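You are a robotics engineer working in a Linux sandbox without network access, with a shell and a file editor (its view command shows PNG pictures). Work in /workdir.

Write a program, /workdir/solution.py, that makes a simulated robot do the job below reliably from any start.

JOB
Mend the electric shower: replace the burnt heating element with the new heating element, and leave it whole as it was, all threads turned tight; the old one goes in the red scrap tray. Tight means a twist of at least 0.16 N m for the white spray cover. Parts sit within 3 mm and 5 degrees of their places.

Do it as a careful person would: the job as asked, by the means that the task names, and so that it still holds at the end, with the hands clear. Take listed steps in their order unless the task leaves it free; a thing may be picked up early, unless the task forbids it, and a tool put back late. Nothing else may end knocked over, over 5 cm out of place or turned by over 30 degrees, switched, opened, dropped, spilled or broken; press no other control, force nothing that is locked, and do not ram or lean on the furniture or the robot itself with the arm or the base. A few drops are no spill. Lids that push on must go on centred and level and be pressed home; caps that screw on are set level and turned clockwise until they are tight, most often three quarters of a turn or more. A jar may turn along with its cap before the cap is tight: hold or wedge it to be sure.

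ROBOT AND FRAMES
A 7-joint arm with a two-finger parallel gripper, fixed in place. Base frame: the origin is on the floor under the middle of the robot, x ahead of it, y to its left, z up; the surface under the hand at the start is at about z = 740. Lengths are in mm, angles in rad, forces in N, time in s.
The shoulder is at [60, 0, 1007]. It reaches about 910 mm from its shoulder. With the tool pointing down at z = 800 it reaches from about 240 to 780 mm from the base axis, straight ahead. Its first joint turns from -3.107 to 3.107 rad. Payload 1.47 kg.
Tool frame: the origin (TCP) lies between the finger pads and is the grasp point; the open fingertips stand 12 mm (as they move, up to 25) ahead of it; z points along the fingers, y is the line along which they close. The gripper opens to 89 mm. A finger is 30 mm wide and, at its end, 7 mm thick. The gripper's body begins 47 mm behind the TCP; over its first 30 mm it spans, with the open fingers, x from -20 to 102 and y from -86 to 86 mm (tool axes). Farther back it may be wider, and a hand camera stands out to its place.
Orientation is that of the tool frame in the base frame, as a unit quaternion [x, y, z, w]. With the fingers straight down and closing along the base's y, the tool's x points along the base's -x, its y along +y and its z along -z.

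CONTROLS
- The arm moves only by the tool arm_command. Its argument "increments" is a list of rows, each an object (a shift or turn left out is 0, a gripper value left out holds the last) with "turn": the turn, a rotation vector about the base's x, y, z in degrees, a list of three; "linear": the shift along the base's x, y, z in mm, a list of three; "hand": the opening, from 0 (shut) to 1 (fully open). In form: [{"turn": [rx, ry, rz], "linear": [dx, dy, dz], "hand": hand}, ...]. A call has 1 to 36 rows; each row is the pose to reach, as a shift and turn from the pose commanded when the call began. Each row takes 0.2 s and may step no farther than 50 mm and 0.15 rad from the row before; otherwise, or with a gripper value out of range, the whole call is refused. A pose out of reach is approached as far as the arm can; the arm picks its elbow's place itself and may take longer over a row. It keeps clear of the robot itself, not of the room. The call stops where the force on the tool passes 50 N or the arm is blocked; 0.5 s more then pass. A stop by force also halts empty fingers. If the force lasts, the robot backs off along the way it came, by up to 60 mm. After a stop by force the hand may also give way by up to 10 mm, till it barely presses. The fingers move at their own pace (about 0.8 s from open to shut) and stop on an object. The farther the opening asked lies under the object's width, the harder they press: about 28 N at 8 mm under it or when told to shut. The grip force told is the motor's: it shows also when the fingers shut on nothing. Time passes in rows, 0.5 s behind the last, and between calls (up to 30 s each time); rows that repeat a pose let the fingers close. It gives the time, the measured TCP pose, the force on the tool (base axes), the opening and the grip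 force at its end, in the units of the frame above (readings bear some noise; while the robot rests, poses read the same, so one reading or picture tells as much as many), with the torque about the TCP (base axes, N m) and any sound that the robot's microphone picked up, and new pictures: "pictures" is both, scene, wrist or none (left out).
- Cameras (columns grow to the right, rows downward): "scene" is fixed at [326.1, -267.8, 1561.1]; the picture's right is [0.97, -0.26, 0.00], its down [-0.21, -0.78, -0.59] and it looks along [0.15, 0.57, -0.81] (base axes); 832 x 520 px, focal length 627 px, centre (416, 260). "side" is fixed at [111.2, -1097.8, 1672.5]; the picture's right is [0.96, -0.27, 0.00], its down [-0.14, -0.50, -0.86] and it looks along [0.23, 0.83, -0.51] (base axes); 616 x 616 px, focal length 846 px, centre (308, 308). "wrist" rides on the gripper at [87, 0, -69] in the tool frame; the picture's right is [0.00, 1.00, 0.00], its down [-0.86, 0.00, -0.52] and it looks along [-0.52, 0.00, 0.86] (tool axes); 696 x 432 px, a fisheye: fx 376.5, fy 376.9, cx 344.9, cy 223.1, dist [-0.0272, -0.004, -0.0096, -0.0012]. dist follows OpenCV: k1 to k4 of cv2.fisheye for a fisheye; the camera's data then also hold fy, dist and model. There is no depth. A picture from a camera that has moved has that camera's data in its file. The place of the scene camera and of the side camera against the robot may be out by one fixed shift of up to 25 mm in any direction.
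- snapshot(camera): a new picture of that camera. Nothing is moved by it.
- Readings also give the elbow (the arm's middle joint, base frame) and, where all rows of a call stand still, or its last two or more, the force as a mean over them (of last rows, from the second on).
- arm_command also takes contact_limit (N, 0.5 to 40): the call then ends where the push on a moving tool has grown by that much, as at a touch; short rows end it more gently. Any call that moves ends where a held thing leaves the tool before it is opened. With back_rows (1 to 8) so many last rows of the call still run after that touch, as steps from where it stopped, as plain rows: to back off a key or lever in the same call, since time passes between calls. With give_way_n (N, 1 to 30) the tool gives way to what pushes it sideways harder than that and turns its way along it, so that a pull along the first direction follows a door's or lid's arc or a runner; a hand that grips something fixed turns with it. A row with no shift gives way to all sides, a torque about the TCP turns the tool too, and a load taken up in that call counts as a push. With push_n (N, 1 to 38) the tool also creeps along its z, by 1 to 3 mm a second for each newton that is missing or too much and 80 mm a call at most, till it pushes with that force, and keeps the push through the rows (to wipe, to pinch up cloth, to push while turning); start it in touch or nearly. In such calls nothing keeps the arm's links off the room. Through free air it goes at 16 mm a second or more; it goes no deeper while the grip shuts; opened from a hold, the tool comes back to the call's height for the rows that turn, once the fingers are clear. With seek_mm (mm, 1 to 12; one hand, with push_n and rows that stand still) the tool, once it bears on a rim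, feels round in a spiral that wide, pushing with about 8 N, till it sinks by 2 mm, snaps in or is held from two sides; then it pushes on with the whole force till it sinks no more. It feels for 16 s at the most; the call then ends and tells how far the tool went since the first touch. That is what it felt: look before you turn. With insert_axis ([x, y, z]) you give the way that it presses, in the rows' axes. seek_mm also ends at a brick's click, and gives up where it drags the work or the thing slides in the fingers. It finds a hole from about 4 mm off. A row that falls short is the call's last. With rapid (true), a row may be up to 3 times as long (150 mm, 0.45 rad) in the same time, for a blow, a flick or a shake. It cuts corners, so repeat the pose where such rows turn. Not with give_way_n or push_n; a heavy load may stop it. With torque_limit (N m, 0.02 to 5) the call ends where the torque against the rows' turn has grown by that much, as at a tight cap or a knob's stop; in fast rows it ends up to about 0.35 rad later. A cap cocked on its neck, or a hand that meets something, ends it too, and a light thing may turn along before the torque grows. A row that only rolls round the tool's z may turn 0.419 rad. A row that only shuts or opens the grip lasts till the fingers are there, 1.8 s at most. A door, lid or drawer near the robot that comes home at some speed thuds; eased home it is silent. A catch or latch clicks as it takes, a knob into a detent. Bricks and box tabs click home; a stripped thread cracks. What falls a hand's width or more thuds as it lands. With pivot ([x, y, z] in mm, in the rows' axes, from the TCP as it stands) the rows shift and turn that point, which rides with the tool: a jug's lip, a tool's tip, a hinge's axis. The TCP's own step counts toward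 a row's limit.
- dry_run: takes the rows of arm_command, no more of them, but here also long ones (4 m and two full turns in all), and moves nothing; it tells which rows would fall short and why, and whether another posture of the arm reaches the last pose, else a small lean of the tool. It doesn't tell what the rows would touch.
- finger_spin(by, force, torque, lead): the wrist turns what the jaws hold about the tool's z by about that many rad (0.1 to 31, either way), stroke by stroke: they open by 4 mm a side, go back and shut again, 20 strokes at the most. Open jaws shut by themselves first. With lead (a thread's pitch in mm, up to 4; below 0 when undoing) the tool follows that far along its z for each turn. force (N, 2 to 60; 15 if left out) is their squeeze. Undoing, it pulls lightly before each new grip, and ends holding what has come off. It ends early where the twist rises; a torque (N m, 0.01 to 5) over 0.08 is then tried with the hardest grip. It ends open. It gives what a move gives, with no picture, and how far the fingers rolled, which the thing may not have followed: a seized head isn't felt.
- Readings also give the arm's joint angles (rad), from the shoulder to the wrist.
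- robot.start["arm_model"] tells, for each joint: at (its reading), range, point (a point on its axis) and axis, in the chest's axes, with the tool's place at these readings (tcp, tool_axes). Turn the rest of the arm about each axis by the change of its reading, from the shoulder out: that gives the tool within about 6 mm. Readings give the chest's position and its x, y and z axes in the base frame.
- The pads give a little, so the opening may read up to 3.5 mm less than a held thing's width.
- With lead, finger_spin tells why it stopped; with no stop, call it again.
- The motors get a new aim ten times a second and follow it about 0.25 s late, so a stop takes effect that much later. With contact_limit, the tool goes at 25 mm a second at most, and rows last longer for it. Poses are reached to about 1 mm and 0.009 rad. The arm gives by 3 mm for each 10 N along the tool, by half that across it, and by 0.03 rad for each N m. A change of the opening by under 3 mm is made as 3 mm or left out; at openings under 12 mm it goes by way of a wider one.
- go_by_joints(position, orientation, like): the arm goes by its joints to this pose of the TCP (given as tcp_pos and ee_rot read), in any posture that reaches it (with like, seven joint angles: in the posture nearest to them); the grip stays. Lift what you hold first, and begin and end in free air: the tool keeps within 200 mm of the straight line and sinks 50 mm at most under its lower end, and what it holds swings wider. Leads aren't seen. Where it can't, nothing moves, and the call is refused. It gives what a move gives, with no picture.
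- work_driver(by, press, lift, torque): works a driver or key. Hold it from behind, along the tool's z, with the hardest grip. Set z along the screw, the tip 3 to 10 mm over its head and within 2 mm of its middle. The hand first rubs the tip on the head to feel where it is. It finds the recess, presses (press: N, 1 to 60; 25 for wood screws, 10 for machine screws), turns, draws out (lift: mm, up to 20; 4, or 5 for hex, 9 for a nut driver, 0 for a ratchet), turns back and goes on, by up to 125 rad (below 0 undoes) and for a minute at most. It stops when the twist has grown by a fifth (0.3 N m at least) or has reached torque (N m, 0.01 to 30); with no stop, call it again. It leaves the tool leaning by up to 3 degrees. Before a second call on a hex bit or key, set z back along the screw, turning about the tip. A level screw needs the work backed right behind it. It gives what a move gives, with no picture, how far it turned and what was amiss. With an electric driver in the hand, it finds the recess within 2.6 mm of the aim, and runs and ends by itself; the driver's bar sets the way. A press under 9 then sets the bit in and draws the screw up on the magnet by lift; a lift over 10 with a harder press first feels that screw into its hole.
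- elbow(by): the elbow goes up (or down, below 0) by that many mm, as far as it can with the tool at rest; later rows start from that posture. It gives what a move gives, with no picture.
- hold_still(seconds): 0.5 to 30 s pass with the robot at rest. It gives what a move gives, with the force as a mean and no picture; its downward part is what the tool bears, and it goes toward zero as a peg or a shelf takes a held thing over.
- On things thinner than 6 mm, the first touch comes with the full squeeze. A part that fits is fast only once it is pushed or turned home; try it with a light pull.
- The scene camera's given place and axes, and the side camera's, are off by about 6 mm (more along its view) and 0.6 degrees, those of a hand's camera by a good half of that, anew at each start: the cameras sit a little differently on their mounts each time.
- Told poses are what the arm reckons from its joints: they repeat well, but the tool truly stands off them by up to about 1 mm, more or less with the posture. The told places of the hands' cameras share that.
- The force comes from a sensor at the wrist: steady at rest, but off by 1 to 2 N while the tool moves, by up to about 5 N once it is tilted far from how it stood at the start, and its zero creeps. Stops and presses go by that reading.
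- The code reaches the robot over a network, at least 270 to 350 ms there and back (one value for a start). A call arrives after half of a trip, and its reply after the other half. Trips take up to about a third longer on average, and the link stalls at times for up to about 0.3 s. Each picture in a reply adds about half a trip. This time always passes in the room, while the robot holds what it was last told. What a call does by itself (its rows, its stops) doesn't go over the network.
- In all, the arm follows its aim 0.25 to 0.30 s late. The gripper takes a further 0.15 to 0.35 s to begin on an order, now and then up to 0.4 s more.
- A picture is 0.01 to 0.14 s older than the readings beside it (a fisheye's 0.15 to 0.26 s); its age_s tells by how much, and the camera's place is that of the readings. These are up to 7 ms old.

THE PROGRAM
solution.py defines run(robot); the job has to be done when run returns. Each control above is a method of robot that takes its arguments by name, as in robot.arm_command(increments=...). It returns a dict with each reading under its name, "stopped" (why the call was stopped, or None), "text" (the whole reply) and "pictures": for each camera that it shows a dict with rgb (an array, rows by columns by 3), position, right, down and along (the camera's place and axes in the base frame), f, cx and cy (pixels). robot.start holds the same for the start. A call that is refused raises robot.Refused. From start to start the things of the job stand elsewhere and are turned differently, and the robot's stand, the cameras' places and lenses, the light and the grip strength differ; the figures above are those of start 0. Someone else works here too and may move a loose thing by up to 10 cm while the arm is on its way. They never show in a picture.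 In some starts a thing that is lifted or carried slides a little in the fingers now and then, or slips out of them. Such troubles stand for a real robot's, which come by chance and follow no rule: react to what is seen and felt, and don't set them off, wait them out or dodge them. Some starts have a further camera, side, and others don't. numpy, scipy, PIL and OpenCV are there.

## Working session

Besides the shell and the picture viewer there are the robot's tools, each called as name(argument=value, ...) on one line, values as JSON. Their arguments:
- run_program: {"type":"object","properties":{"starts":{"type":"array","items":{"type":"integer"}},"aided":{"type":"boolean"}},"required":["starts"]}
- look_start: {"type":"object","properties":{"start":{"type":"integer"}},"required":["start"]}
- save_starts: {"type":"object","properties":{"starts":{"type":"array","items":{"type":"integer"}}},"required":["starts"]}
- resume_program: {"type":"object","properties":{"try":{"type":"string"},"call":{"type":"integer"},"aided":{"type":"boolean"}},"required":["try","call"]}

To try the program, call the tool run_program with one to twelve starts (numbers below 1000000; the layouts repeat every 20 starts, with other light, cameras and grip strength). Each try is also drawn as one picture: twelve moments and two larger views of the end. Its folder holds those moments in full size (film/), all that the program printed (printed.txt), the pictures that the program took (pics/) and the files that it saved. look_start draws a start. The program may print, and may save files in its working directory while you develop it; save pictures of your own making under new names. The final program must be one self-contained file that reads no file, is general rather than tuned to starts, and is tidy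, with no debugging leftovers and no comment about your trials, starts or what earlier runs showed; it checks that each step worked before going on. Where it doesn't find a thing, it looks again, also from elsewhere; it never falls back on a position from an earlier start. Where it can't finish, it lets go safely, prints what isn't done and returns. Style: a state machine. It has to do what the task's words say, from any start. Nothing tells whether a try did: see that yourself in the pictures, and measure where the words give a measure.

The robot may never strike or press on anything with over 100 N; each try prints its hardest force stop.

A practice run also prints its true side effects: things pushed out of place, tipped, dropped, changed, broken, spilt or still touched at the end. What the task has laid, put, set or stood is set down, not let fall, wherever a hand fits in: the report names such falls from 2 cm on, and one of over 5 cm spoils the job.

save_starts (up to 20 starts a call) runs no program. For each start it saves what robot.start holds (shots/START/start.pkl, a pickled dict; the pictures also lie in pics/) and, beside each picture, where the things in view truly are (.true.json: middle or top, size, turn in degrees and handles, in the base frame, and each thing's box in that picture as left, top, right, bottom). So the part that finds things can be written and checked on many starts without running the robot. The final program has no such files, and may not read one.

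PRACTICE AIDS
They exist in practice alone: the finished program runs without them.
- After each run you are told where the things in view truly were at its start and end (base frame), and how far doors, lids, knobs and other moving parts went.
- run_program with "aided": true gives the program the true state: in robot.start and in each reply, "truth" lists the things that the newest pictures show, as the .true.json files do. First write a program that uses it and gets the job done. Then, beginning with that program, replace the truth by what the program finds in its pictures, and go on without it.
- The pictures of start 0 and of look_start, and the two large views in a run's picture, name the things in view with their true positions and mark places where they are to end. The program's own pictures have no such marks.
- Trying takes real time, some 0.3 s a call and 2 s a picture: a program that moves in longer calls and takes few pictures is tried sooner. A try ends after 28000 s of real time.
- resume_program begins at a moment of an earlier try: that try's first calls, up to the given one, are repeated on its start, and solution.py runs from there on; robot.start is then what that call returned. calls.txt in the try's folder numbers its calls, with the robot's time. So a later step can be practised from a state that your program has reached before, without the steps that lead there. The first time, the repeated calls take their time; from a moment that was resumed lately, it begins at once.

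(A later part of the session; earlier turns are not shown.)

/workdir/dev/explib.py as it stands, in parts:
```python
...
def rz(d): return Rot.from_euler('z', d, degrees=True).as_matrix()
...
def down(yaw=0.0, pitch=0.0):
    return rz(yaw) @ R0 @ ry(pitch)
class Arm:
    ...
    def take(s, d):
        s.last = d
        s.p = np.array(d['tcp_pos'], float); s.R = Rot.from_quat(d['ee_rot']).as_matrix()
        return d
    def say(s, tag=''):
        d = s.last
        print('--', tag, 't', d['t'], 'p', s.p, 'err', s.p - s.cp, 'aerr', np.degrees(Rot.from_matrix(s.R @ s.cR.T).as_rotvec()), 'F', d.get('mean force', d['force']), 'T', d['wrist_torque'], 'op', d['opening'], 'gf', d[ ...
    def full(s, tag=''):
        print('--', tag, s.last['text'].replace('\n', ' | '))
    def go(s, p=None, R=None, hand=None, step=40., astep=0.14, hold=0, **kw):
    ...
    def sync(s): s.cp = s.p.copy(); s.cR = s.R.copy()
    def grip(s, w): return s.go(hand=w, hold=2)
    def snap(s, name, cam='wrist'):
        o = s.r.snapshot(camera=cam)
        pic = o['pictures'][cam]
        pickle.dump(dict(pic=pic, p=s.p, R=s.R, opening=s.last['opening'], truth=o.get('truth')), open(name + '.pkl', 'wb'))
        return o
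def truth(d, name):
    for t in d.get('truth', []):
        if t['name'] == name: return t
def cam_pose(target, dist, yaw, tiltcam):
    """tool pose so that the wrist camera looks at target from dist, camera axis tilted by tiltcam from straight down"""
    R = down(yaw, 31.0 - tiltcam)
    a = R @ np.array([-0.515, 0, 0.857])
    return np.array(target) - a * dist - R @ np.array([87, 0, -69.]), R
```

View /workdir/tmp/a.png

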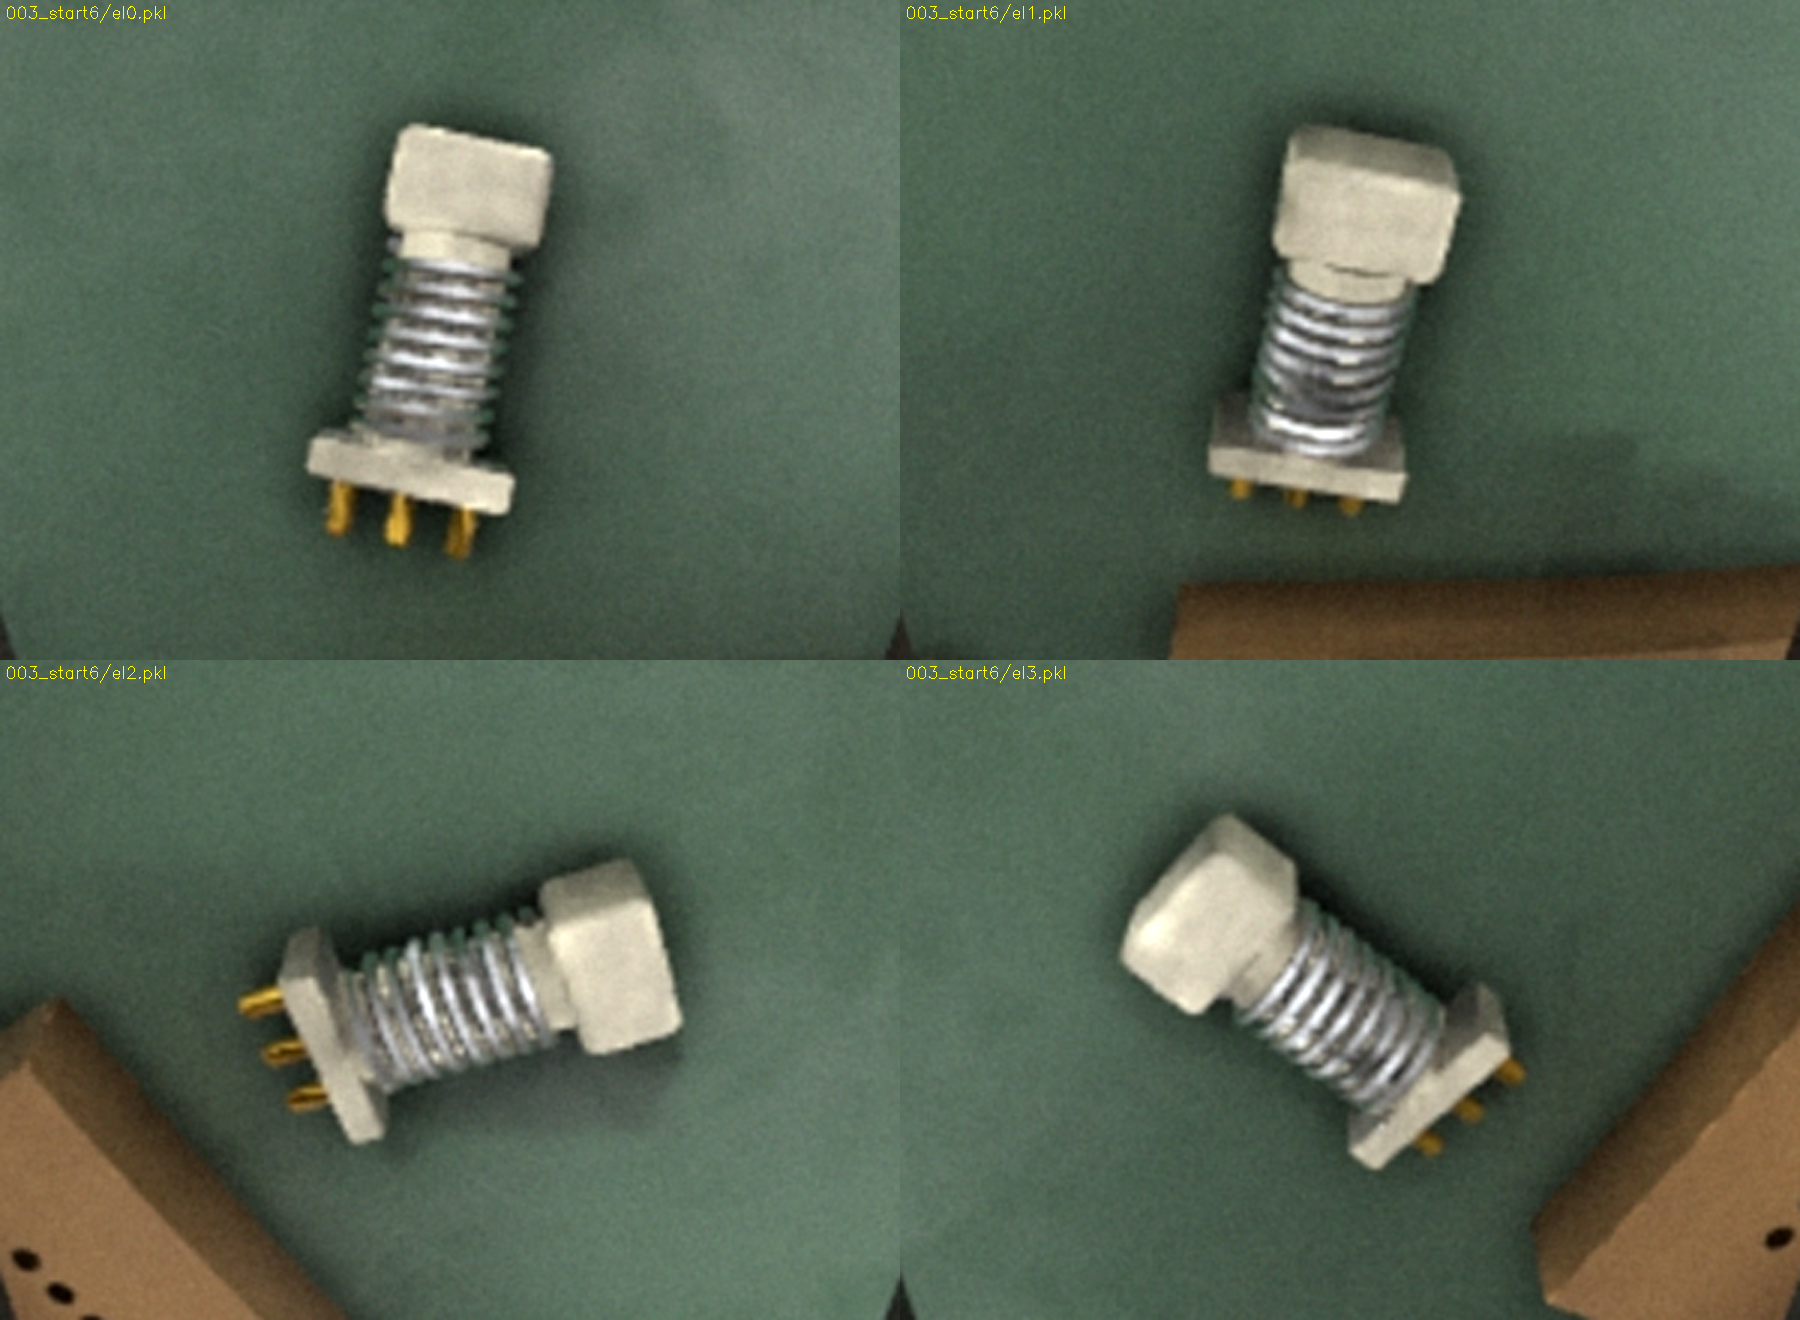

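View /workdir/tmp/b.png

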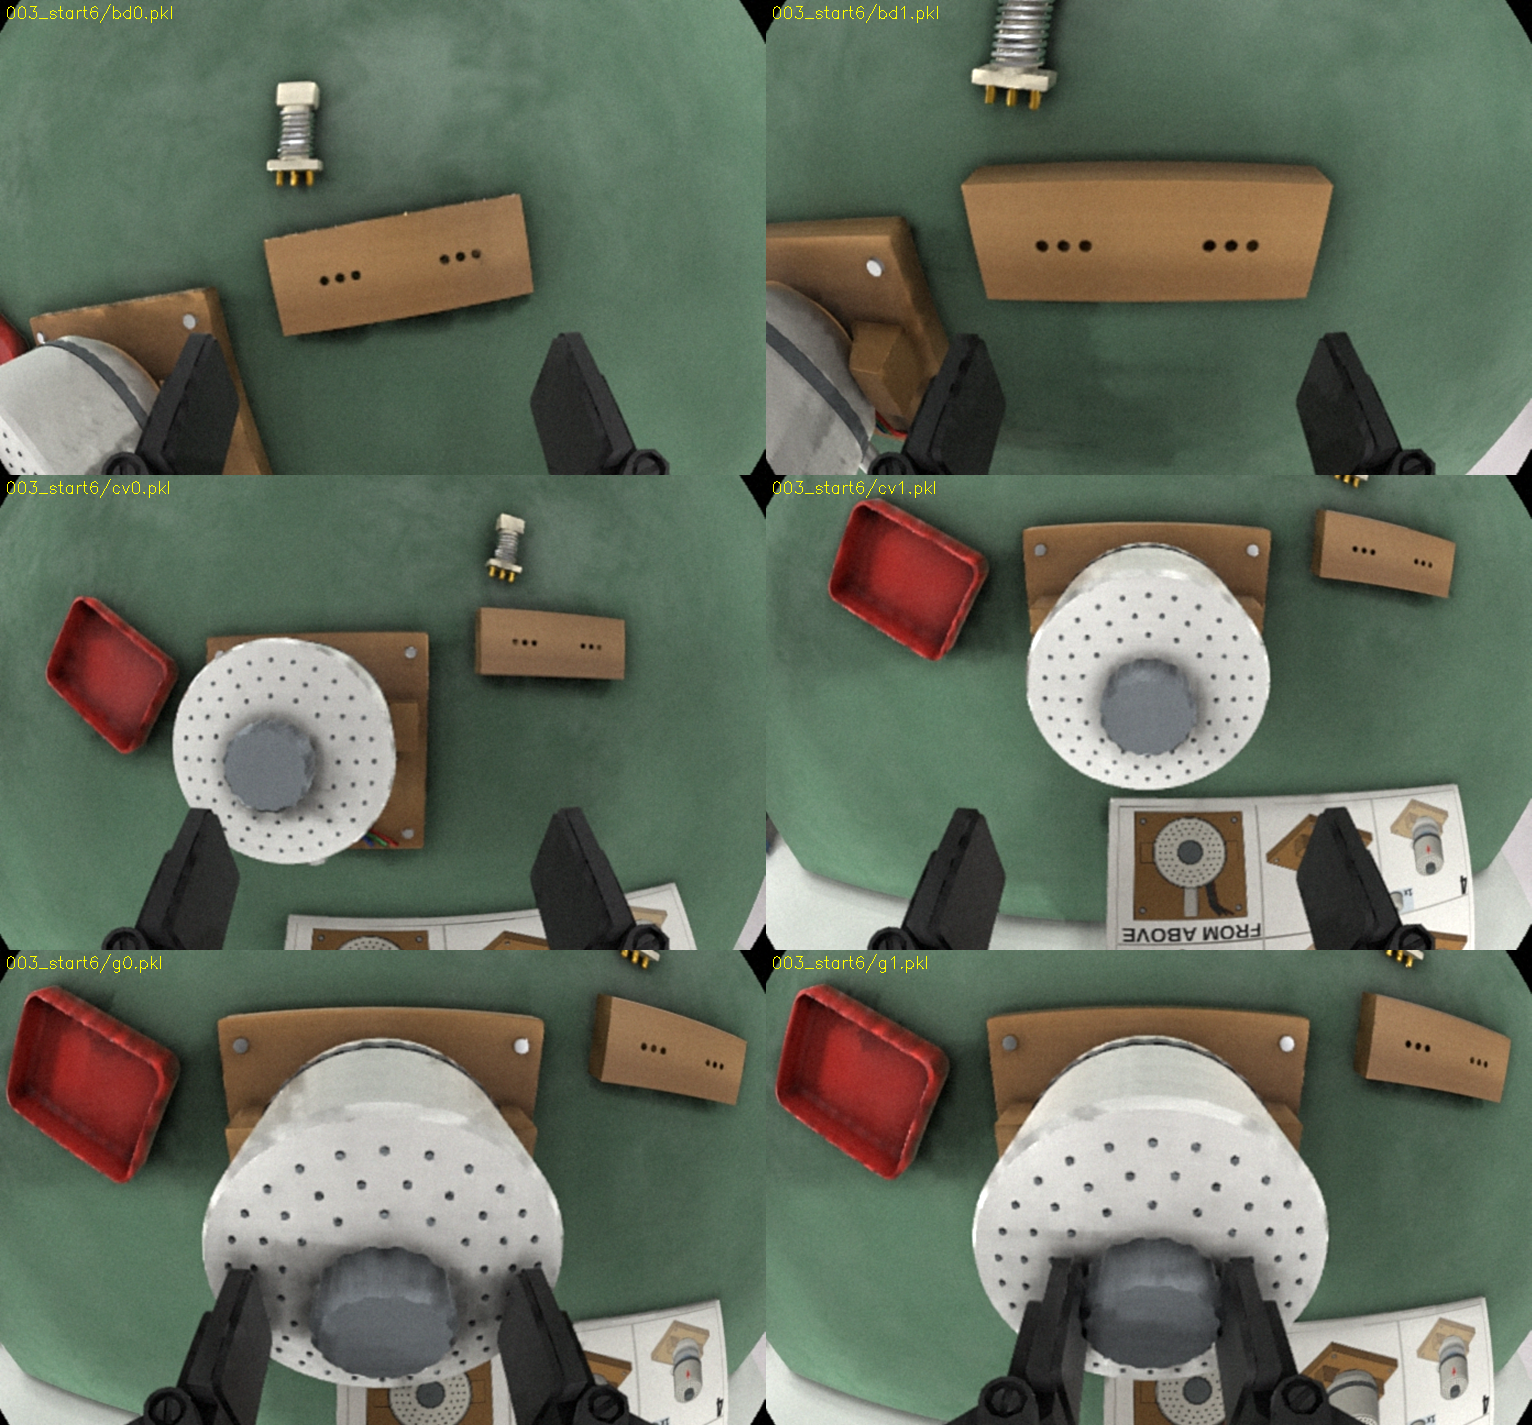

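```bash
cd /workdir/dev; cat > e2.py <<'EOF'
def run(robot):
    a = Arm(robot)
    c = np.array([570,250,850.])
    a.go(hand=55,hold=2); a.go([570,250,905],down(-100)); a.say()
    a.go(hand=0,hold=2); a.full()
    for k in range(14):
        a.go(a.cp+[0,0,0.12],rz(15)@a.cR,hold=2); a.say(f'turn {k}'); print(truth(a.last,'white spray cover'))
    a.snap('t0'); a.snap('t0s','scene')
    o=a.take(robot.finger_spin(by=-12,force=40,lead=-3)); a.sync(); a.full('spin')
    a.snap('t1'); o=a.snap('t1s','scene'); print(o['truth'])
EOF
cat explib.py e2.py > ../solution.py
```

```text
(no output)
```

resume_program(try="003_start6", call=34, aided=true)

```text
start 6: the program ran to its end; ended at 154 s after 22 calls; force stops 0; side effects: none; picture: runs/004_start6/film.png
truly, at the start (base frame, mm): new heating element middle [434.0, 400.0, 749.0], turned -102.0 degrees; white spray cover middle [570.0, 250.0, 850.0], turned -90.0 degrees; red scrap tray top [527.0, 59.0, 744.0], turned -125.0 degrees; red scrap tray middle [527.0, 59.0, 754.0], turned -125.0 degrees
truly, at the end (base frame, mm): new heating element middle [434.0, 400.0, 749.0], turned -102.0 degrees; white spray cover middle [570.0, 250.0, 856.0], turned 40.0 degrees; red scrap tray top [527.0, 59.0, 744.0], turned -125.0 degrees; red scrap tray middle [527.0, 59.0, 754.0], turned -125.0 degrees; element board middle [510.0, 440.0, 749.0], turned -90.0 degrees; leaflet middle [853.0, 424.0, 873.0], turned -91.0 degrees
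2.1, -0.8, 6.4] T [-0.24, -0.47, 0.03] op 39.2 gf 27.8 q [-0.456, 1.55, 1.927, 1.621, -1.539, 1.932, -3.063] STOP None 
{'name': 'white spray cover', 'centre': [570.0, 250.0, 851.0], 'size': [113.0, 113.0, 95.0], 'yaw': 73.0, 'tilt': 0, 'foot_top_z': [803.0, 898.0]}
-- SHORT t: 84.7 | tcp_pos: [569.6, 249.3, 906.3] | ee_rot: [-0.52, 0.854, -0.006, 0.001] | force: [-2.0, -0.8, 6.3] | wrist_torque: [-0.23, -0.45, 0.03] | opening: 39.2 | grasp_force: 28.2 | joint angles: [-0.456, 1.55, 1.927, 1.621, -1.539, 1.932, -3.063] | elbow: [344.0, -83.9, 1032.1] | out of reach, approached as far as the arm can: row 1 (row 1: joint 7 at its end (1 is at the shoulder); short by 0.0 mm and 0.122 rad) | joints allow a turn about the tool's z of: [6.109, 0.0] | chest position: [-0.3, -0.0, 1007.0] | chest axes: [[1.0, 0.0, 0.0002], [0.0, 1.0, 0.0001], [-0.0002, -0.0001, 1.0]]
-- turn 13 t 84.7 p [569.6 249.3 906.3] err [0. 0. 0.] aerr [0. 0. 0.] F [-2.0, -0.8, 6.3] T [-0.23, -0.45, 0.03] op 39.2 gf 28.2 q [-0.456, 1.55, 1.927, 1.621, -1.539, 1.932, -3.063] STOP None 
{'name': 'white spray cover', 'centre': [570.0, 250.0, 851.0], 'size': [113.0, 113.0, 95.0], 'yaw': 73.0, 'tilt': 0, 'foot_top_z': [803.0, 898.0]}
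-- spin t: 152.4 | tcp_pos: [569.3, 249.8, 911.7] | ee_rot: [-0.252, 0.968, 0.0, -0.002] | force: [0.0, 0.1, 0.0] | mean force: [-0.1, 0.26, -0.09] | wrist_torque: [-0.01, -0.01, 0.01] | opening: 58.3 | grasp_force: 0.1 | joint angles: [-0.49, 0.82, 1.295, 1.66, -0.815, 1.311, -2.695] | elbow: [281.1, -61.0, 1196.2] | chest position: [-0.1, 0.1, 1007.0] | chest axes: [[1.0, 0.0, 0.0], [0.0, 1.0, 0.0], [0.0, 0.0, 1.0]] | fingers rolled: -12.008 | strokes: 5
[{'name': 'new heating element', 'centre': [434.0, 400.0, 749.0], 'size': [26.0, 18.0, 54.0], 'yaw': -102.0, 'tilt': 90, 'foot_top_z': [740.0, 758.0]}, {'name': 'white spray cover', 'centre': [570.0, 250.0, 856.0], 'size': [113.0, 113.0, 95.0], 'yaw': 40.0, 'tilt': 0, 'foot_top_z': [808.0, 903.0]}, {'name': 'red scrap tray', 'top': [527.0, 59.0, 744.0], 'size': [124.0, 84.0], 'yaw': -125.0}, {'name': 'red scrap tray', 'centre': [527.0, 59.0, 754.0], 'size': [130.0, 90.0, 28.0], 'yaw': -125.0, 'tilt': 0, 'foot_top_z': [740.0, 768.0]}, {'name': 'element board', 'centre': [510.0, 440.0, 749.0], 'size': [130.0, 50.0, 18.0], 'yaw': -90.0, 'tilt': 0, 'foot_top_z': [740.0, 758.0]}, {'name': 'leaflet', 'centre': [853.0, 424.0, 873.0], 'size': [420.0, 193.0, 265.0], 'yaw': -91.0, 'tilt': 0, 'foot_top_z': [740.0, 1005.0]}]
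```

```bash
cd /workdir/runs/004_start6; cut -c1-260 printed.txt | head -40; cat calls.txt | tail -8
```

```text
--  t 61.1 p [569.1 250.1 902.3] err [-0.9  0.1 -2.7] aerr [ 0.4  -0.12 -0.14] F [-0.3, -0.1, 0.2] T [0.0, -0.02, 0.01] op 54.8 gf 0.0 q [0.339, 0.38, 0.134, 1.737, -0.052, 1.023, -0.904] STOP None 
--  t: 63.2 | tcp_pos: [569.1, 250.4, 903.2] | ee_rot: [0.766, 0.643, 0.003, -0.002] | force: [-0.9, 0.2, 2.5] | mean force: [-0.97, 0.35, 1.75] | wrist_torque: [-0.02, -0.01, 0.0] | opening: 39.2 | grasp_force: 27.7 | joint angles: [0.339, 0.38, 0.134, 1.737,
-- turn 0 t 64.9 p [569.  250.4 903.3] err [-1.    0.4  -1.82] aerr [ 0.49  0.02 -0.38] F [-1.91, 0.93, 2.7] T [0.02, -0.04, -0.2] op 39.2 gf 27.4 q [0.304, 0.382, 0.175, 1.733, -0.066, 1.028, -1.154] STOP None 
{'name': 'white spray cover', 'centre': [570.0, 250.0, 850.0], 'size': [113.0, 113.0, 95.0], 'yaw': -75.0, 'tilt': 0, 'foot_top_z': [802.0, 897.0]}
-- turn 1 t 66.5 p [568.8 250.4 903.4] err [-1.2   0.4  -1.84] aerr [0.45 0.24 0.11] F [-2.0, 0.58, 2.59] T [0.01, -0.05, -0.03] op 39.2 gf 27.6 q [0.267, 0.387, 0.216, 1.731, -0.084, 1.033, -1.41] STOP None 
{'name': 'white spray cover', 'centre': [570.0, 250.0, 850.0], 'size': [113.0, 113.0, 95.0], 'yaw': -60.0, 'tilt': 0, 'foot_top_z': [802.0, 897.0]}
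-- turn 2 t 68.2 p [568.7 250.3 903.6] err [-1.3   0.3  -1.76] aerr [ 0.41  0.3  -0.13] F [-4.39, 0.01, 3.1] T [-0.07, -0.04, -0.03] op 39.2 gf 28.1 q [0.234, 0.391, 0.255, 1.728, -0.103, 1.037, -1.656] STOP None 
{'name': 'white spray cover', 'centre': [570.0, 250.0, 850.0], 'size': [113.0, 113.0, 95.0], 'yaw': -45.0, 'tilt': 0, 'foot_top_z': [802.0, 897.0]}
-- turn 3 t 69.8 p [568.7 250.2 903.7] err [-1.3   0.2  -1.78] aerr [ 0.41  0.46 -0.13] F [-4.0, -0.53, 3.44] T [0.07, -0.03, -0.02] op 39.2 gf 27.8 q [0.199, 0.396, 0.297, 1.724, -0.119, 1.042, -1.908] STOP None 
{'name': 'white spray cover', 'centre': [570.0, 250.0, 850.0], 'size': [113.0, 113.0, 95.0], 'yaw': -30.0, 'tilt': 0, 'foot_top_z': [803.0, 898.0]}
-- turn 4 t 71.5 p [568.7 250.  904. ] err [-1.3  0.  -1.6] aerr [ 0.35  0.51 -0.07] F [-3.69, -0.75, 3.25] T [0.0, -0.07, -0.02] op 39.2 gf 27.9 q [0.164, 0.403, 0.337, 1.721, -0.14, 1.049, -2.159] STOP None 
{'name': 'white spray cover', 'centre': [570.0, 250.0, 850.0], 'size': [113.0, 113.0, 95.0], 'yaw': -15.0, 'tilt': 0, 'foot_top_z': [803.0, 898.0]}
-- turn 5 t 73.2 p [568.7 249.9 904.2] err [-1.3  -0.1  -1.52] aerr [0.28 0.55 0.02] F [-3.7, -0.96, 4.0] T [0.22, 0.11, -0.03] op 39.2 gf 27.4 q [0.129, 0.408, 0.379, 1.717, -0.161, 1.054, -2.407] STOP None 
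{'name': 'white spray cover', 'centre': [570.0, 250.0, 850.0], 'size': [113.0, 113.0, 95.0], 'yaw': 0.0, 'tilt': 0, 'foot_top_z': [803.0, 898.0]}
-- turn 6 t 74.8 p [568.6 249.7 904.3] err [-1.4  -0.3  -1.54] aerr [0.21 0.47 0.04] F [-2.91, -1.25, 4.03] T [0.02, -0.08, -0.04] op 39.2 gf 27.3 q [0.094, 0.414, 0.421, 1.719, -0.182, 1.054, -2.655] STOP None 
{'name': 'white spray cover', 'centre': [570.0, 250.0, 850.0], 'size': [113.0, 113.0, 95.0], 'yaw': 15.0, 'tilt': 0, 'foot_top_z': [803.0, 898.0]}
-- turn 7 t 76.5 p [568.7 249.6 904.5] err [-1.3  -0.4  -1.46] aerr [0.13 0.6  0.04] F [-4.08, -1.94, 4.87] T [0.03, -0.09, -0.04] op 39.2 gf 27.9 q [0.059, 0.422, 0.464, 1.716, -0.204, 1.061, -2.901] STOP None 
{'name': 'white spray cover', 'centre': [570.0, 250.0, 851.0], 'size': [113.0, 113.0, 95.0], 'yaw': 30.0, 'tilt': 0, 'foot_top_z': [803.0, 898.0]}
-- turn 8 t 78.2 p [568.8 249.6 905. ] err [-1.2  -0.4  -1.08] aerr [-0.06  0.58 -0.09] F [-3.8, -2.0, 5.39] T [0.02, -0.02, -0.03] op 39.2 gf 28.1 q [-0.159, 0.49, 0.737, 1.705, -0.36, 1.096, -3.061] STOP None 
{'name': 'white spray cover', 'centre': [570.0, 250.0, 851.0], 'size': [113.0, 113.0, 95.0], 'yaw': 45.0, 'tilt': 0, 'foot_top_z': [803.0, 898.0]}
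-- turn 9 t 79.8 p [569.2 249.7 905.7] err [-0.8 -0.3 -0.5] aerr [-0.51  0.27  0.05] F [-2.51, -2.11, 7.2] T [-0.12, 0.06, -0.02] op 39.2 gf 28.0 q [-0.476, 0.812, 1.269, 1.665, -0.808, 1.297, -3.065] STOP None 
{'name': 'white spray cover', 'centre': [570.0, 250.0, 851.0], 'size': [113.0, 113.0, 95.0], 'yaw': 60.0, 'tilt': 0, 'foot_top_z': [803.0, 898.0]}
-- turn 10 t 81.5 p [569.6 249.3 906.3] err [-0.4  -0.7  -0.02] aerr [-0.52 -0.47 -2.33] F [-0.32, -2.38, 6.76] T [-0.25, -0.46, 0.04] op 39.2 gf 27.5 q [-0.454, 1.55, 1.927, 1.62, -1.539, 1.932, -3.063] STOP None 
{'name': 'white spray cover', 'centre': [570.0, 250.0, 851.0], 'size': [113.0, 113.0, 95.0], 'yaw': 73.0, 'tilt': 0, 'foot_top_z': [803.0, 898.0]}
-- SHORT t: 82.6 | tcp_pos: [569.6, 249.3, 906.3] | ee_rot: [-0.52, 0.854, -0.006, 0.001] | force: [-1.9, -0.9, 6.4] | wrist_torque: [-0.22, -0.44, 0.04] | opening: 39.2 | grasp_force: 27.5 | joint angles: [-0.454, 1.55, 1.927, 1.621, -1.539, 1.932, -3.063] | 
-- turn 11 t 82.6 p [569.6 249.3 906.3] err [0. 0. 0.] aerr [0. 0. 0.] F [-1.9, -0.9, 6.4] T [-0.22, -0.44, 0.04] op 39.2 gf 27.5 q [-0.454, 1.55, 1.927, 1.621, -1.539, 1.932, -3.063] STOP None 
{'name': 'white spray cover', 'centre': [570.0, 250.0, 851.0], 'size': [113.0, 113.0, 95.0], 'yaw': 73.0, 'tilt': 0, 'foot_top_z': [803.0, 898.0]}
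-- SHORT t: 83.7 | tcp_pos: [569.6, 249.3, 906.3] | ee_rot: [-0.52, 0.854, -0.006, 0.001] | force: [-2.1, -0.8, 6.4] | wrist_torque: [-0.24, -0.47, 0.03] | opening: 39.2 | grasp_force: 27.8 | joint angles: [-0.456, 1.55, 1.927, 1.621, -1.539, 1.932, -3.063] | 
-- turn 12 t 83.7 p [569.6 249.3 906.3] err [0. 0. 0.] aerr [0. 0. 0.] F [-2.1, -0.8, 6.4] T [-0.24, -0.47, 0.03] op 39.2 gf 27.8 q [-0.456, 1.55, 1.927, 1.621, -1.539, 1.932, -3.063] STOP None 
{'name': 'white spray cover', 'centre': [570.0, 250.0, 851.0], 'size': [113.0, 113.0, 95.0], 'yaw': 73.0, 'tilt': 0, 'foot_top_z': [803.0, 898.0]}
-- SHORT t: 84.7 | tcp_pos: [569.6, 249.3, 906.3] | ee_rot: [-0.52, 0.854, -0.006, 0.001] | force: [-2.0, -0.8, 6.3] | wrist_torque: [-0.23, -0.45, 0.03] | opening: 39.2 | grasp_force: 28.2 | joint angles: [-0.456, 1.55, 1.927, 1.621, -1.539, 1.932, -3.063] | 
-- turn 13 t 84.7 p [569.6 249.3 906.3] err [0. 0. 0.] aerr [0. 0. 0.] F [-2.0, -0.8, 6.3] T [-0.23, -0.45, 0.03] op 39.2 gf 28.2 q [-0.456, 1.55, 1.927, 1.621, -1.539, 1.932, -3.063] STOP None 
{'name': 'white spray cover', 'centre': [570.0, 250.0, 851.0], 'size': [113.0, 113.0, 95.0], 'yaw': 73.0, 'tilt': 0, 'foot_top_z': [803.0, 898.0]}
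-- spin t: 152.4 | tcp_pos: [569.3, 249.8, 911.7] | ee_rot: [-0.252, 0.968, 0.0, -0.002] | force: [0.0, 0.1, 0.0] | mean force: [-0.1, 0.26, -0.09] | wrist_torque: [-0.01, -0.01, 0.01] | opening: 58.3 | grasp_force: 0.1 | joint angles: [-0.49, 0.82, 1.295, 1.6
[{'name': 'new heating element', 'centre': [434.0, 400.0, 749.0], 'size': [26.0, 18.0, 54.0], 'yaw': -102.0, 'tilt': 90, 'foot_top_z': [740.0, 758.0]}, {'name': 'white spray cover', 'centre': [570.0, 250.0, 856.0], 'size': [113.0, 113.0, 95.0], 'yaw': 40.0, 't
49 82.6 s arm_command
50 83.7 s arm_command
51 84.7 s arm_command
52 85.0 s snapshot
53 85.5 s snapshot
54 152.4 s finger_spin
55 152.8 s snapshot
56 153.2 s snapshot
```

```bash
cd /workdir/dev; cat > e2.py <<'EOF'
def run(robot):
    a = Arm(robot)
    for k in range(5):
        o=a.take(robot.finger_spin(by=-3,force=40,lead=-2.5)); a.sync(); a.full('spin')
        print(truth(o,'white spray cover'))
        if o['opening']<45: break
    a.snap('t1'); o=a.snap('t1s','scene')
    if a.last['opening']>45: a.grip(0)
    a.go(a.cp+[0,0,20],contact_limit=10,hold=2); a.full()
    if not a.last['stopped']:
        a.go(a.cp+[0,0,70],contact_limit=10,hold=2); a.full()
        a.snap('t2'); o=a.snap('t2s','scene'); print(o['truth'])
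EOF
cat explib.py e2.py > ../solution.py
```

```text
(no output)
```

resume_program(try="004_start6", call=54, aided=true)

```text
start 6: the program ran to its end; ended at 178 s after 7 calls; force stops 0; side effects: shower cover is still touched; picture: runs/005_start6/film.png
truly, at the start (base frame, mm): new heating element middle [434.0, 400.0, 749.0], turned -102.0 degrees; white spray cover middle [570.0, 250.0, 850.0], turned -90.0 degrees; red scrap tray top [527.0, 59.0, 744.0], turned -125.0 degrees; red scrap tray middle [527.0, 59.0, 754.0], turned -125.0 degrees
truly, at the end (base frame, mm): new heating element middle [434.0, 400.0, 749.0], turned -102.0 degrees; blue chamber cup middle [570.0, 250.0, 841.0], turned -90.0 degrees; white spray cover middle [570.0, 250.0, 951.0], turned 170.0 degrees; red scrap tray top [527.0, 59.0, 744.0], turned -125.0 degrees; red scrap tray middle [527.0, 59.0, 754.0], turned -125.0 degrees; element board middle [510.0, 440.0, 749.0], turned -90.0 degrees; leaflet middle [853.0, 424.0, 873.0], turned -91.0 degrees
.003] | force: [-0.3, 0.4, -1.0] | wrist_torque: [-0.06, -0.04, 0.01] | opening: 39.7 | grasp_force: 27.7 | joint angles: [-0.475, 0.778, 1.257, 1.653, -0.759, 1.295, -2.906] | elbow: [276.0, -55.0, 1203.8] | chest position: [-0.1, 0.1, 1007.0] | chest axes: [[1.0, 0.0, 0.0], [0.0, 1.0, 0.0], [0.0, 0.0, 1.0]] | fingers rolled: -2.269 | strokes: 2 | stopped: it has come off its thread and is still held
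{'name': 'white spray cover', 'centre': [571.0, 249.0, 860.0], 'size': [113.0, 113.0, 95.0], 'yaw': 170.0, 'tilt': 0, 'foot_top_z': [812.0, 908.0]}
--  t: 172.8 | tcp_pos: [570.0, 249.9, 938.1] | ee_rot: [-0.337, 0.941, 0.002, -0.003] | force: [-0.5, 0.0, -1.3] | mean force: [-0.32, -0.18, -1.19] | wrist_torque: [0.01, -0.09, 0.01] | opening: 39.7 | grasp_force: 27.0 | joint angles: [-0.475, 0.756, 1.276, 1.62, -0.733, 1.335, -2.92] | elbow: [271.0, -51.9, 1210.0] | joints allow a turn about the tool's z of: [6.283, -0.175] | chest position: [-0.1, 0.1, 1007.0] | chest axes: [[1.0, 0.0, 0.0], [0.0, 1.0, 0.0], [0.0, 0.0, 1.0]]
--  t: 176.8 | tcp_pos: [569.9, 249.7, 1008.2] | ee_rot: [-0.337, 0.941, 0.002, -0.003] | force: [-0.3, -0.1, -1.4] | mean force: [-0.2, -0.09, -1.33] | wrist_torque: [0.02, -0.05, 0.01] | opening: 39.7 | grasp_force: 28.0 | joint angles: [-0.449, 0.693, 1.314, 1.473, -0.661, 1.487, -2.969] | elbow: [260.1, -39.9, 1224.2] | joints allow a turn about the tool's z of: [6.283, -0.175] | chest position: [-0.1, 0.1, 1007.0] | chest axes: [[1.0, 0.0, 0.0], [0.0, 1.0, 0.0], [0.0, 0.0, 1.0]]
[{'name': 'new heating element', 'centre': [434.0, 400.0, 749.0], 'size': [26.0, 18.0, 54.0], 'yaw': -102.0, 'tilt': 90, 'foot_top_z': [740.0, 758.0]}, {'name': 'blue chamber cup', 'centre': [570.0, 250.0, 841.0], 'size': [50.0, 49.0, 62.0], 'yaw': -90.0, 'tilt': 0, 'foot_top_z': [810.0, 872.0]}, {'name': 'white spray cover', 'centre': [570.0, 250.0, 951.0], 'size': [113.0, 113.0, 95.0], 'yaw': 170.0, 'tilt': 0, 'foot_top_z': [903.0, 999.0]}, {'name': 'red scrap tray', 'top': [527.0, 59.0, 744.0], 'size': [124.0, 84.0], 'yaw': -125.0}, {'name': 'red scrap tray', 'centre': [527.0, 59.0, 754.0], 'size': [130.0, 90.0, 28.0], 'yaw': -125.0, 'tilt': 0, 'foot_top_z': [740.0,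 768.0]}, {'name': 'element board', 'centre': [510.0, 440.0, 749.0], 'size': [130.0, 50.0, 18.0], 'yaw': -90.0, 'tilt': 0, 'foot_top_z': [740.0, 758.0]}, {'name': 'leaflet', 'centre': [853.0, 424.0, 873.0], 'size': [420.0, 193.0, 265.0], 'yaw': -91.0, 'tilt': 0, 'foot_top_z': [740.0, 1005.0]}]
```

```bash
cd /workdir/dev; cat > e2.py <<'EOF'
def run(robot):
    a = Arm(robot)
    a.go([400,250,1008],down(0)); a.say(); a.snap('c0')
    a.go([400,250,870]); a.go([400,250,830],contact_limit=4,hold=2); a.say('down')
    a.go(hand=70,hold=2); a.go([400,250,960]); a.snap('c1')
    c=np.array([570,250,872.])
    for i,(yaw,tc,d) in enumerate([(0,31,160),(0,50,170)]):
        p,R = cam_pose(c-[0,0,20], d, yaw, tc)
        a.go(p+[0,0,20],R,hold=2); a.say('cup'); a.snap(f'cup{i}')
    a.go([570,250,920],down(0),hand=75); a.go([570,250,865],hold=2,contact_limit=10); a.say(); a.snap('cup2')
    a.go(hand=40,hold=2); a.say('grip'); a.snap('cup3')
    for k in range(6):
        a.go(a.cp+[0,0,2],hold=2); a.say('pull'); print(truth(a.last,'blue chamber cup'))
        if a.last['force'][2]<-20: break
    o=a.snap('t2s','scene'); print(o['truth'])
EOF
cat explib.py e2.py > ../solution.py
```

```text
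(no output)
```

resume_program(try="005_start6", call=59, aided=true)

```text
start 6: the program ran to its end; ended at 211 s after 23 calls; force stops 0; side effects: shower cup is still touched; picture: runs/006_start6/film.png
truly, at the start (base frame, mm): new heating element middle [434.0, 400.0, 749.0], turned -102.0 degrees; white spray cover middle [570.0, 250.0, 850.0], turned -90.0 degrees; red scrap tray top [527.0, 59.0, 744.0], turned -125.0 degrees; red scrap tray middle [527.0, 59.0, 754.0], turned -125.0 degrees
truly, at the end (base frame, mm): new heating element middle [434.0, 400.0, 749.0], turned -102.0 degrees; blue chamber cup middle [569.0, 249.0, 852.0], turned -90.0 degrees; white spray cover middle [401.0, 249.0, 787.0], turned 130.0 degrees; red scrap tray top [527.0, 59.0, 744.0], turned -125.0 degrees; red scrap tray middle [527.0, 59.0, 754.0], turned -125.0 degrees; element board middle [510.0, 440.0, 749.0], turned -90.0 degrees; leaflet middle [853.0, 424.0, 873.0], turned -91.0 degrees
tre': [570.0, 250.0, 841.0], 'size': [50.0, 49.0, 62.0], 'yaw': -90.0, 'tilt': 0, 'foot_top_z': [810.0, 872.0]}
-- pull t 204.8 p [570.3 250.  865. ] err [ 0.3  0.  -6. ] aerr [ 0.11 -0.11 -0.23] F [0.98, 1.64, -15.91] T [0.02, -0.15, 0.02] op 49.7 gf 24.7 q [-0.354, 0.679, 1.0, 1.742, -0.642, 1.082, -2.274] STOP None 
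{'name': 'blue chamber cup', 'centre': [570.0, 250.0, 841.0], 'size': [50.0, 49.0, 62.0], 'yaw': -90.0, 'tilt': 0, 'foot_top_z': [810.0, 872.0]}
-- pull t 207.0 p [569.6 249.6 872.2] err [-0.4 -0.4 -0.8] aerr [ 0.11 -0.11 -0.23] F [-0.53, -0.02, -0.7] T [-0.03, -0.1, 0.01] op 49.7 gf 24.7 q [-0.36, 0.668, 1.009, 1.737, -0.632, 1.094, -2.281] STOP None 
{'name': 'blue chamber cup', 'centre': [569.0, 249.0, 848.0], 'size': [50.0, 49.0, 62.0], 'yaw': -90.0, 'tilt': 1, 'foot_top_z': [817.0, 880.0]}
-- pull t 208.5 p [569.8 249.8 874.5] err [-0.2 -0.2 -0.5] aerr [ 0.11 -0.11 -0.23] F [-0.16, 0.44, -0.11] T [-0.05, 0.0, 0.01] op 49.7 gf 25.1 q [-0.36, 0.667, 1.011, 1.735, -0.63, 1.1, -2.283] STOP None 
{'name': 'blue chamber cup', 'centre': [569.0, 249.0, 850.0], 'size': [50.0, 49.0, 62.0], 'yaw': -90.0, 'tilt': 1, 'foot_top_z': [819.0, 882.0]}
-- pull t 210.0 p [569.8 249.8 876.4] err [-0.2 -0.2 -0.6] aerr [ 0.11 -0.11 -0.23] F [-0.28, 0.36, -0.19] T [-0.05, 0.01, 0.01] op 49.7 gf 25.1 q [-0.361, 0.665, 1.012, 1.733, -0.627, 1.103, -2.283] STOP None 
{'name': 'blue chamber cup', 'centre': [569.0, 249.0, 852.0], 'size': [50.0, 49.0, 62.0], 'yaw': -90.0, 'tilt': 1, 'foot_top_z': [821.0, 884.0]}
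[{'name': 'new heating element', 'centre': [434.0, 400.0, 749.0], 'size': [26.0, 18.0, 54.0], 'yaw': -102.0, 'tilt': 90, 'foot_top_z': [740.0, 758.0]}, {'name': 'blue chamber cup', 'centre': [569.0, 249.0, 852.0], 'size': [50.0, 49.0, 62.0], 'yaw': -90.0, 'tilt': 1, 'foot_top_z': [821.0, 884.0]}, {'name': 'white spray cover', 'centre': [401.0, 249.0, 787.0], 'size': [113.0, 113.0, 95.0], 'yaw': 130.0, 'tilt': 0, 'foot_top_z': [740.0, 835.0]}, {'name': 'red scrap tray', 'top': [527.0, 59.0, 744.0], 'size': [124.0, 84.0], 'yaw': -125.0}, {'name': 'red scrap tray', 'centre': [527.0, 59.0, 754.0], 'size': [130.0, 90.0, 28.0], 'yaw': -125.0, 'tilt': 0, 'foot_top_z': [740.0, 768.0]}, {'name': 'element board', 'centre': [510.0, 440.0, 749.0], 'size': [130.0, 50.0, 18.0], 'yaw': -90.0, 'tilt': 0, 'foot_top_z': [740.0, 758.0]}, {'name': 'leaflet', 'centre': [853.0, 424.0, 873.0], 'size': [420.0, 193.0, 265.0], 'yaw': -91.0, 'tilt': 0, 'foot_top_z': [740.0, 1005.0]}]
```

```bash
cd /workdir/dev; R=../runs/006_start6; python3 mont.py $R/c?.pkl $R/cup?.pkl -s 1.1;  cut -c1-260 $R/printed.txt | head -12
cat > e2.py <<'EOF'
def run(robot):
    a = Arm(robot)
    a.go([570,250,960]); a.say(); a.snap('c0')
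    a.go([380,120,960]); a.go([380,120,830]); a.go([380,120,780],contact_limit=4,hold=2); a.say('down')
    a.go(hand=75,hold=2); a.go([380,120,960]); a.snap('c1')
    c=np.array([570,250,830.])
    for i,(yaw,tc,d) in enumerate([(0,31,160),(0,55,170),(60,31,160),(-90,31,160)]):
        p,R = cam_pose(c, d, yaw, tc)
        a.go(p+[0,0,30],R);a.go(p+[0,0,10],R,hold=2); a.say('old'); o=a.snap(f'old{i}')
    print(o['truth'])
    a.go([570,250,900],down(0),hand=45); a.go([570,250,860],hold=2,contact_limit=10); a.say(); a.snap('old5')
    a.go(hand=0,hold=2); a.say('grip'); a.snap('old6')
    for k in range(8):
        a.go(a.cp+[0,0,2],hold=2); a.say('pull'); print(truth(a.last,'burnt heating element'))
        if a.last['force'][2]<-30: break
    a.go(a.cp+[0,0,30],hold=2); a.snap('old7')
    o=a.snap('t2s','scene'); print(o['truth'])
EOF
cat explib.py e2.py > ../solution.py; tail -3 $R/calls.txt
```

```text
--  t 178.7 p [ 399.8  248.7 1007.7] err [-0.2 -1.3 -0.3] aerr [-0.23  0.11  0.11] F [-0.1, -0.3, -0.9] T [0.05, -0.03, 0.01] op 39.7 gf 27.7 q [-1.225, 0.469, 2.047, 2.098, -0.431, 1.302, -2.149] STOP None 
-- down t 183.2 p [399.9 249.7 845.1] err [0. 0. 0.] aerr [0. 0. 0.] F [-0.8, 0.2, 0.5] T [-0.02, -0.08, 0.01] op 39.7 gf 27.5 q [-0.819, 0.314, 1.464, 2.372, -0.447, 0.787, -2.18] STOP stopped in row 1: the force on the tool changed by as much as was asked; t
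-- cup t 189.5 p [574.9 249.8 939.7] err [ 0.3  -0.2  -0.42] aerr [-0.   -0.11 -0.11] F [0.24, 0.14, -0.1] T [-0.09, -0.02, 0.01] op 69.7 gf 0.0 q [-0.377, 0.616, 1.079, 1.621, -0.565, 1.25, -2.33] STOP None 
-- cup t 191.8 p [544.3 249.9 944. ] err [-0.21 -0.1  -0.33] aerr [ 0.04 -0.   -0.23] F [-0.44, 0.61, 0.26] T [-0.03, -0.07, 0.0] op 69.7 gf 0.1 q [-0.644, 0.262, 1.232, 2.073, -0.613, 0.775, -2.197] STOP None 
--  t 197.2 p [570.2 249.9 864.7] err [ 0.2 -0.1 -0.3] aerr [ 0.11 -0.11 -0.23] F [-0.36, 0.17, -0.15] T [-0.03, -0.09, 0.01] op 74.8 gf 0.0 q [-0.353, 0.682, 0.998, 1.74, -0.644, 1.082, -2.274] STOP None 
-- grip t 199.9 p [570.3 250.  865. ] err [0.3 0.  0. ] aerr [ 0.11 -0.11 -0.23] F [-0.45, 0.3, 0.11] T [0.0, -0.05, 0.01] op 49.7 gf 24.5 q [-0.353, 0.681, 1.0, 1.74, -0.644, 1.082, -2.274] STOP None 
-- pull t 201.8 p [570.3 250.  865. ] err [ 0.3  0.  -2. ] aerr [ 0.11 -0.11 -0.23] F [0.75, 1.37, -4.23] T [0.01, -0.09, 0.01] op 49.7 gf 25.4 q [-0.353, 0.681, 1.0, 1.74, -0.642, 1.082, -2.274] STOP None 
{'name': 'blue chamber cup', 'centre': [570.0, 250.0, 841.0], 'size': [50.0, 49.0, 62.0], 'yaw': -90.0, 'tilt': 0, 'foot_top_z': [810.0, 872.0]}
-- pull t 203.3 p [570.3 250.  865. ] err [ 0.3  0.  -4. ] aerr [ 0.11 -0.11 -0.23] F [0.93, 1.49, -10.07] T [0.01, -0.12, 0.01] op 49.7 gf 24.7 q [-0.353, 0.681, 1.0, 1.742, -0.642, 1.082, -2.274] STOP None 
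{'name': 'blue chamber cup', 'centre': [570.0, 250.0, 841.0], 'size': [50.0, 49.0, 62.0], 'yaw': -90.0, 'tilt': 0, 'foot_top_z': [810.0, 872.0]}
-- pull t 204.8 p [570.3 250.  865. ] err [ 0.3  0.  -6. ] aerr [ 0.11 -0.11 -0.23] F [0.98, 1.64, -15.91] T [0.02, -0.15, 0.02] op 49.7 gf 24.7 q [-0.354, 0.679, 1.0, 1.742, -0.642, 1.082, -2.274] STOP None 
{'name': 'blue chamber cup', 'centre': [570.0, 250.0, 841.0], 'size': [50.0, 49.0, 62.0], 'yaw': -90.0, 'tilt': 0, 'foot_top_z': [810.0, 872.0]}
80 208.5 s arm_command
81 210.0 s arm_command
82 210.3 s snapshot
```

View /workdir/tmp/a.png

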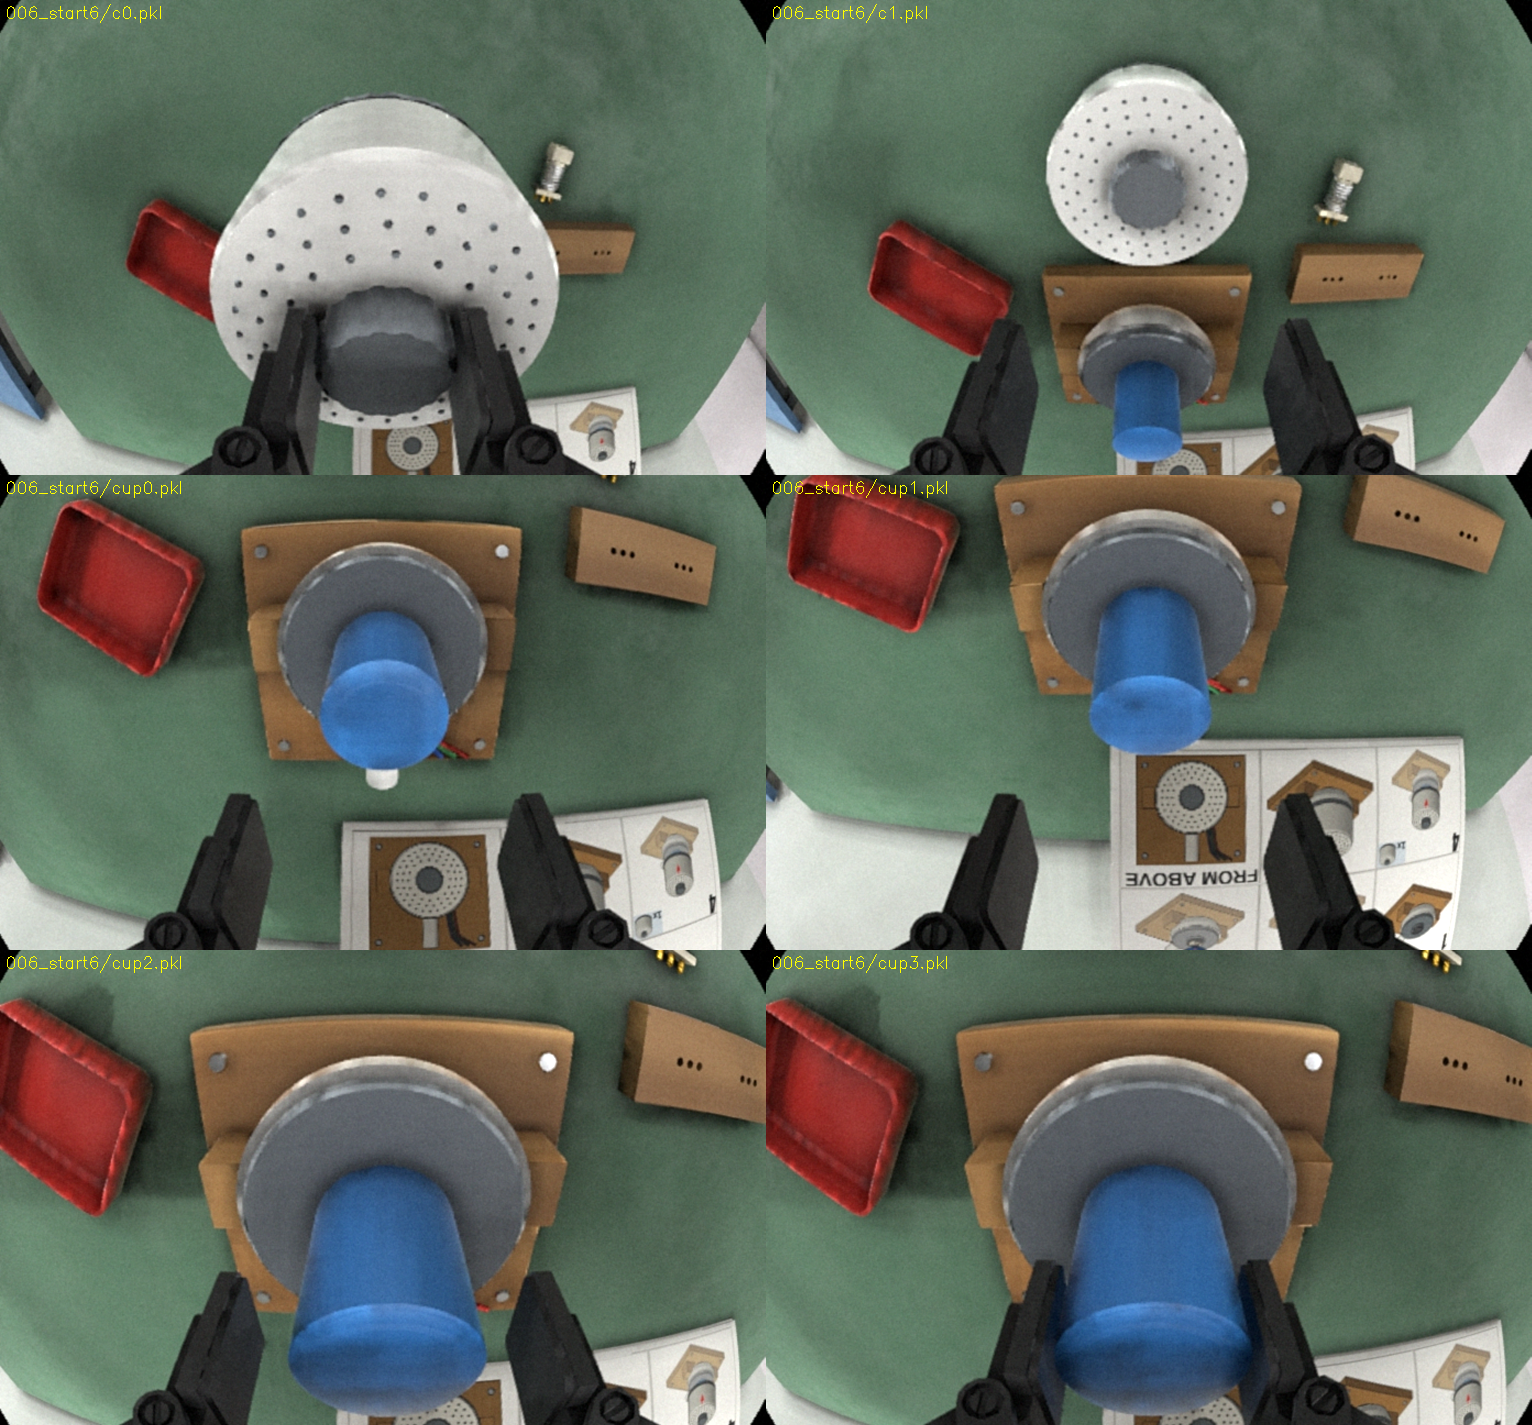

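```bash
cd /workdir/dev; sed -i 's/380,120/360,90/g' e2.py; cat explib.py e2.py > ../solution.py
```

```text
(no output)
```

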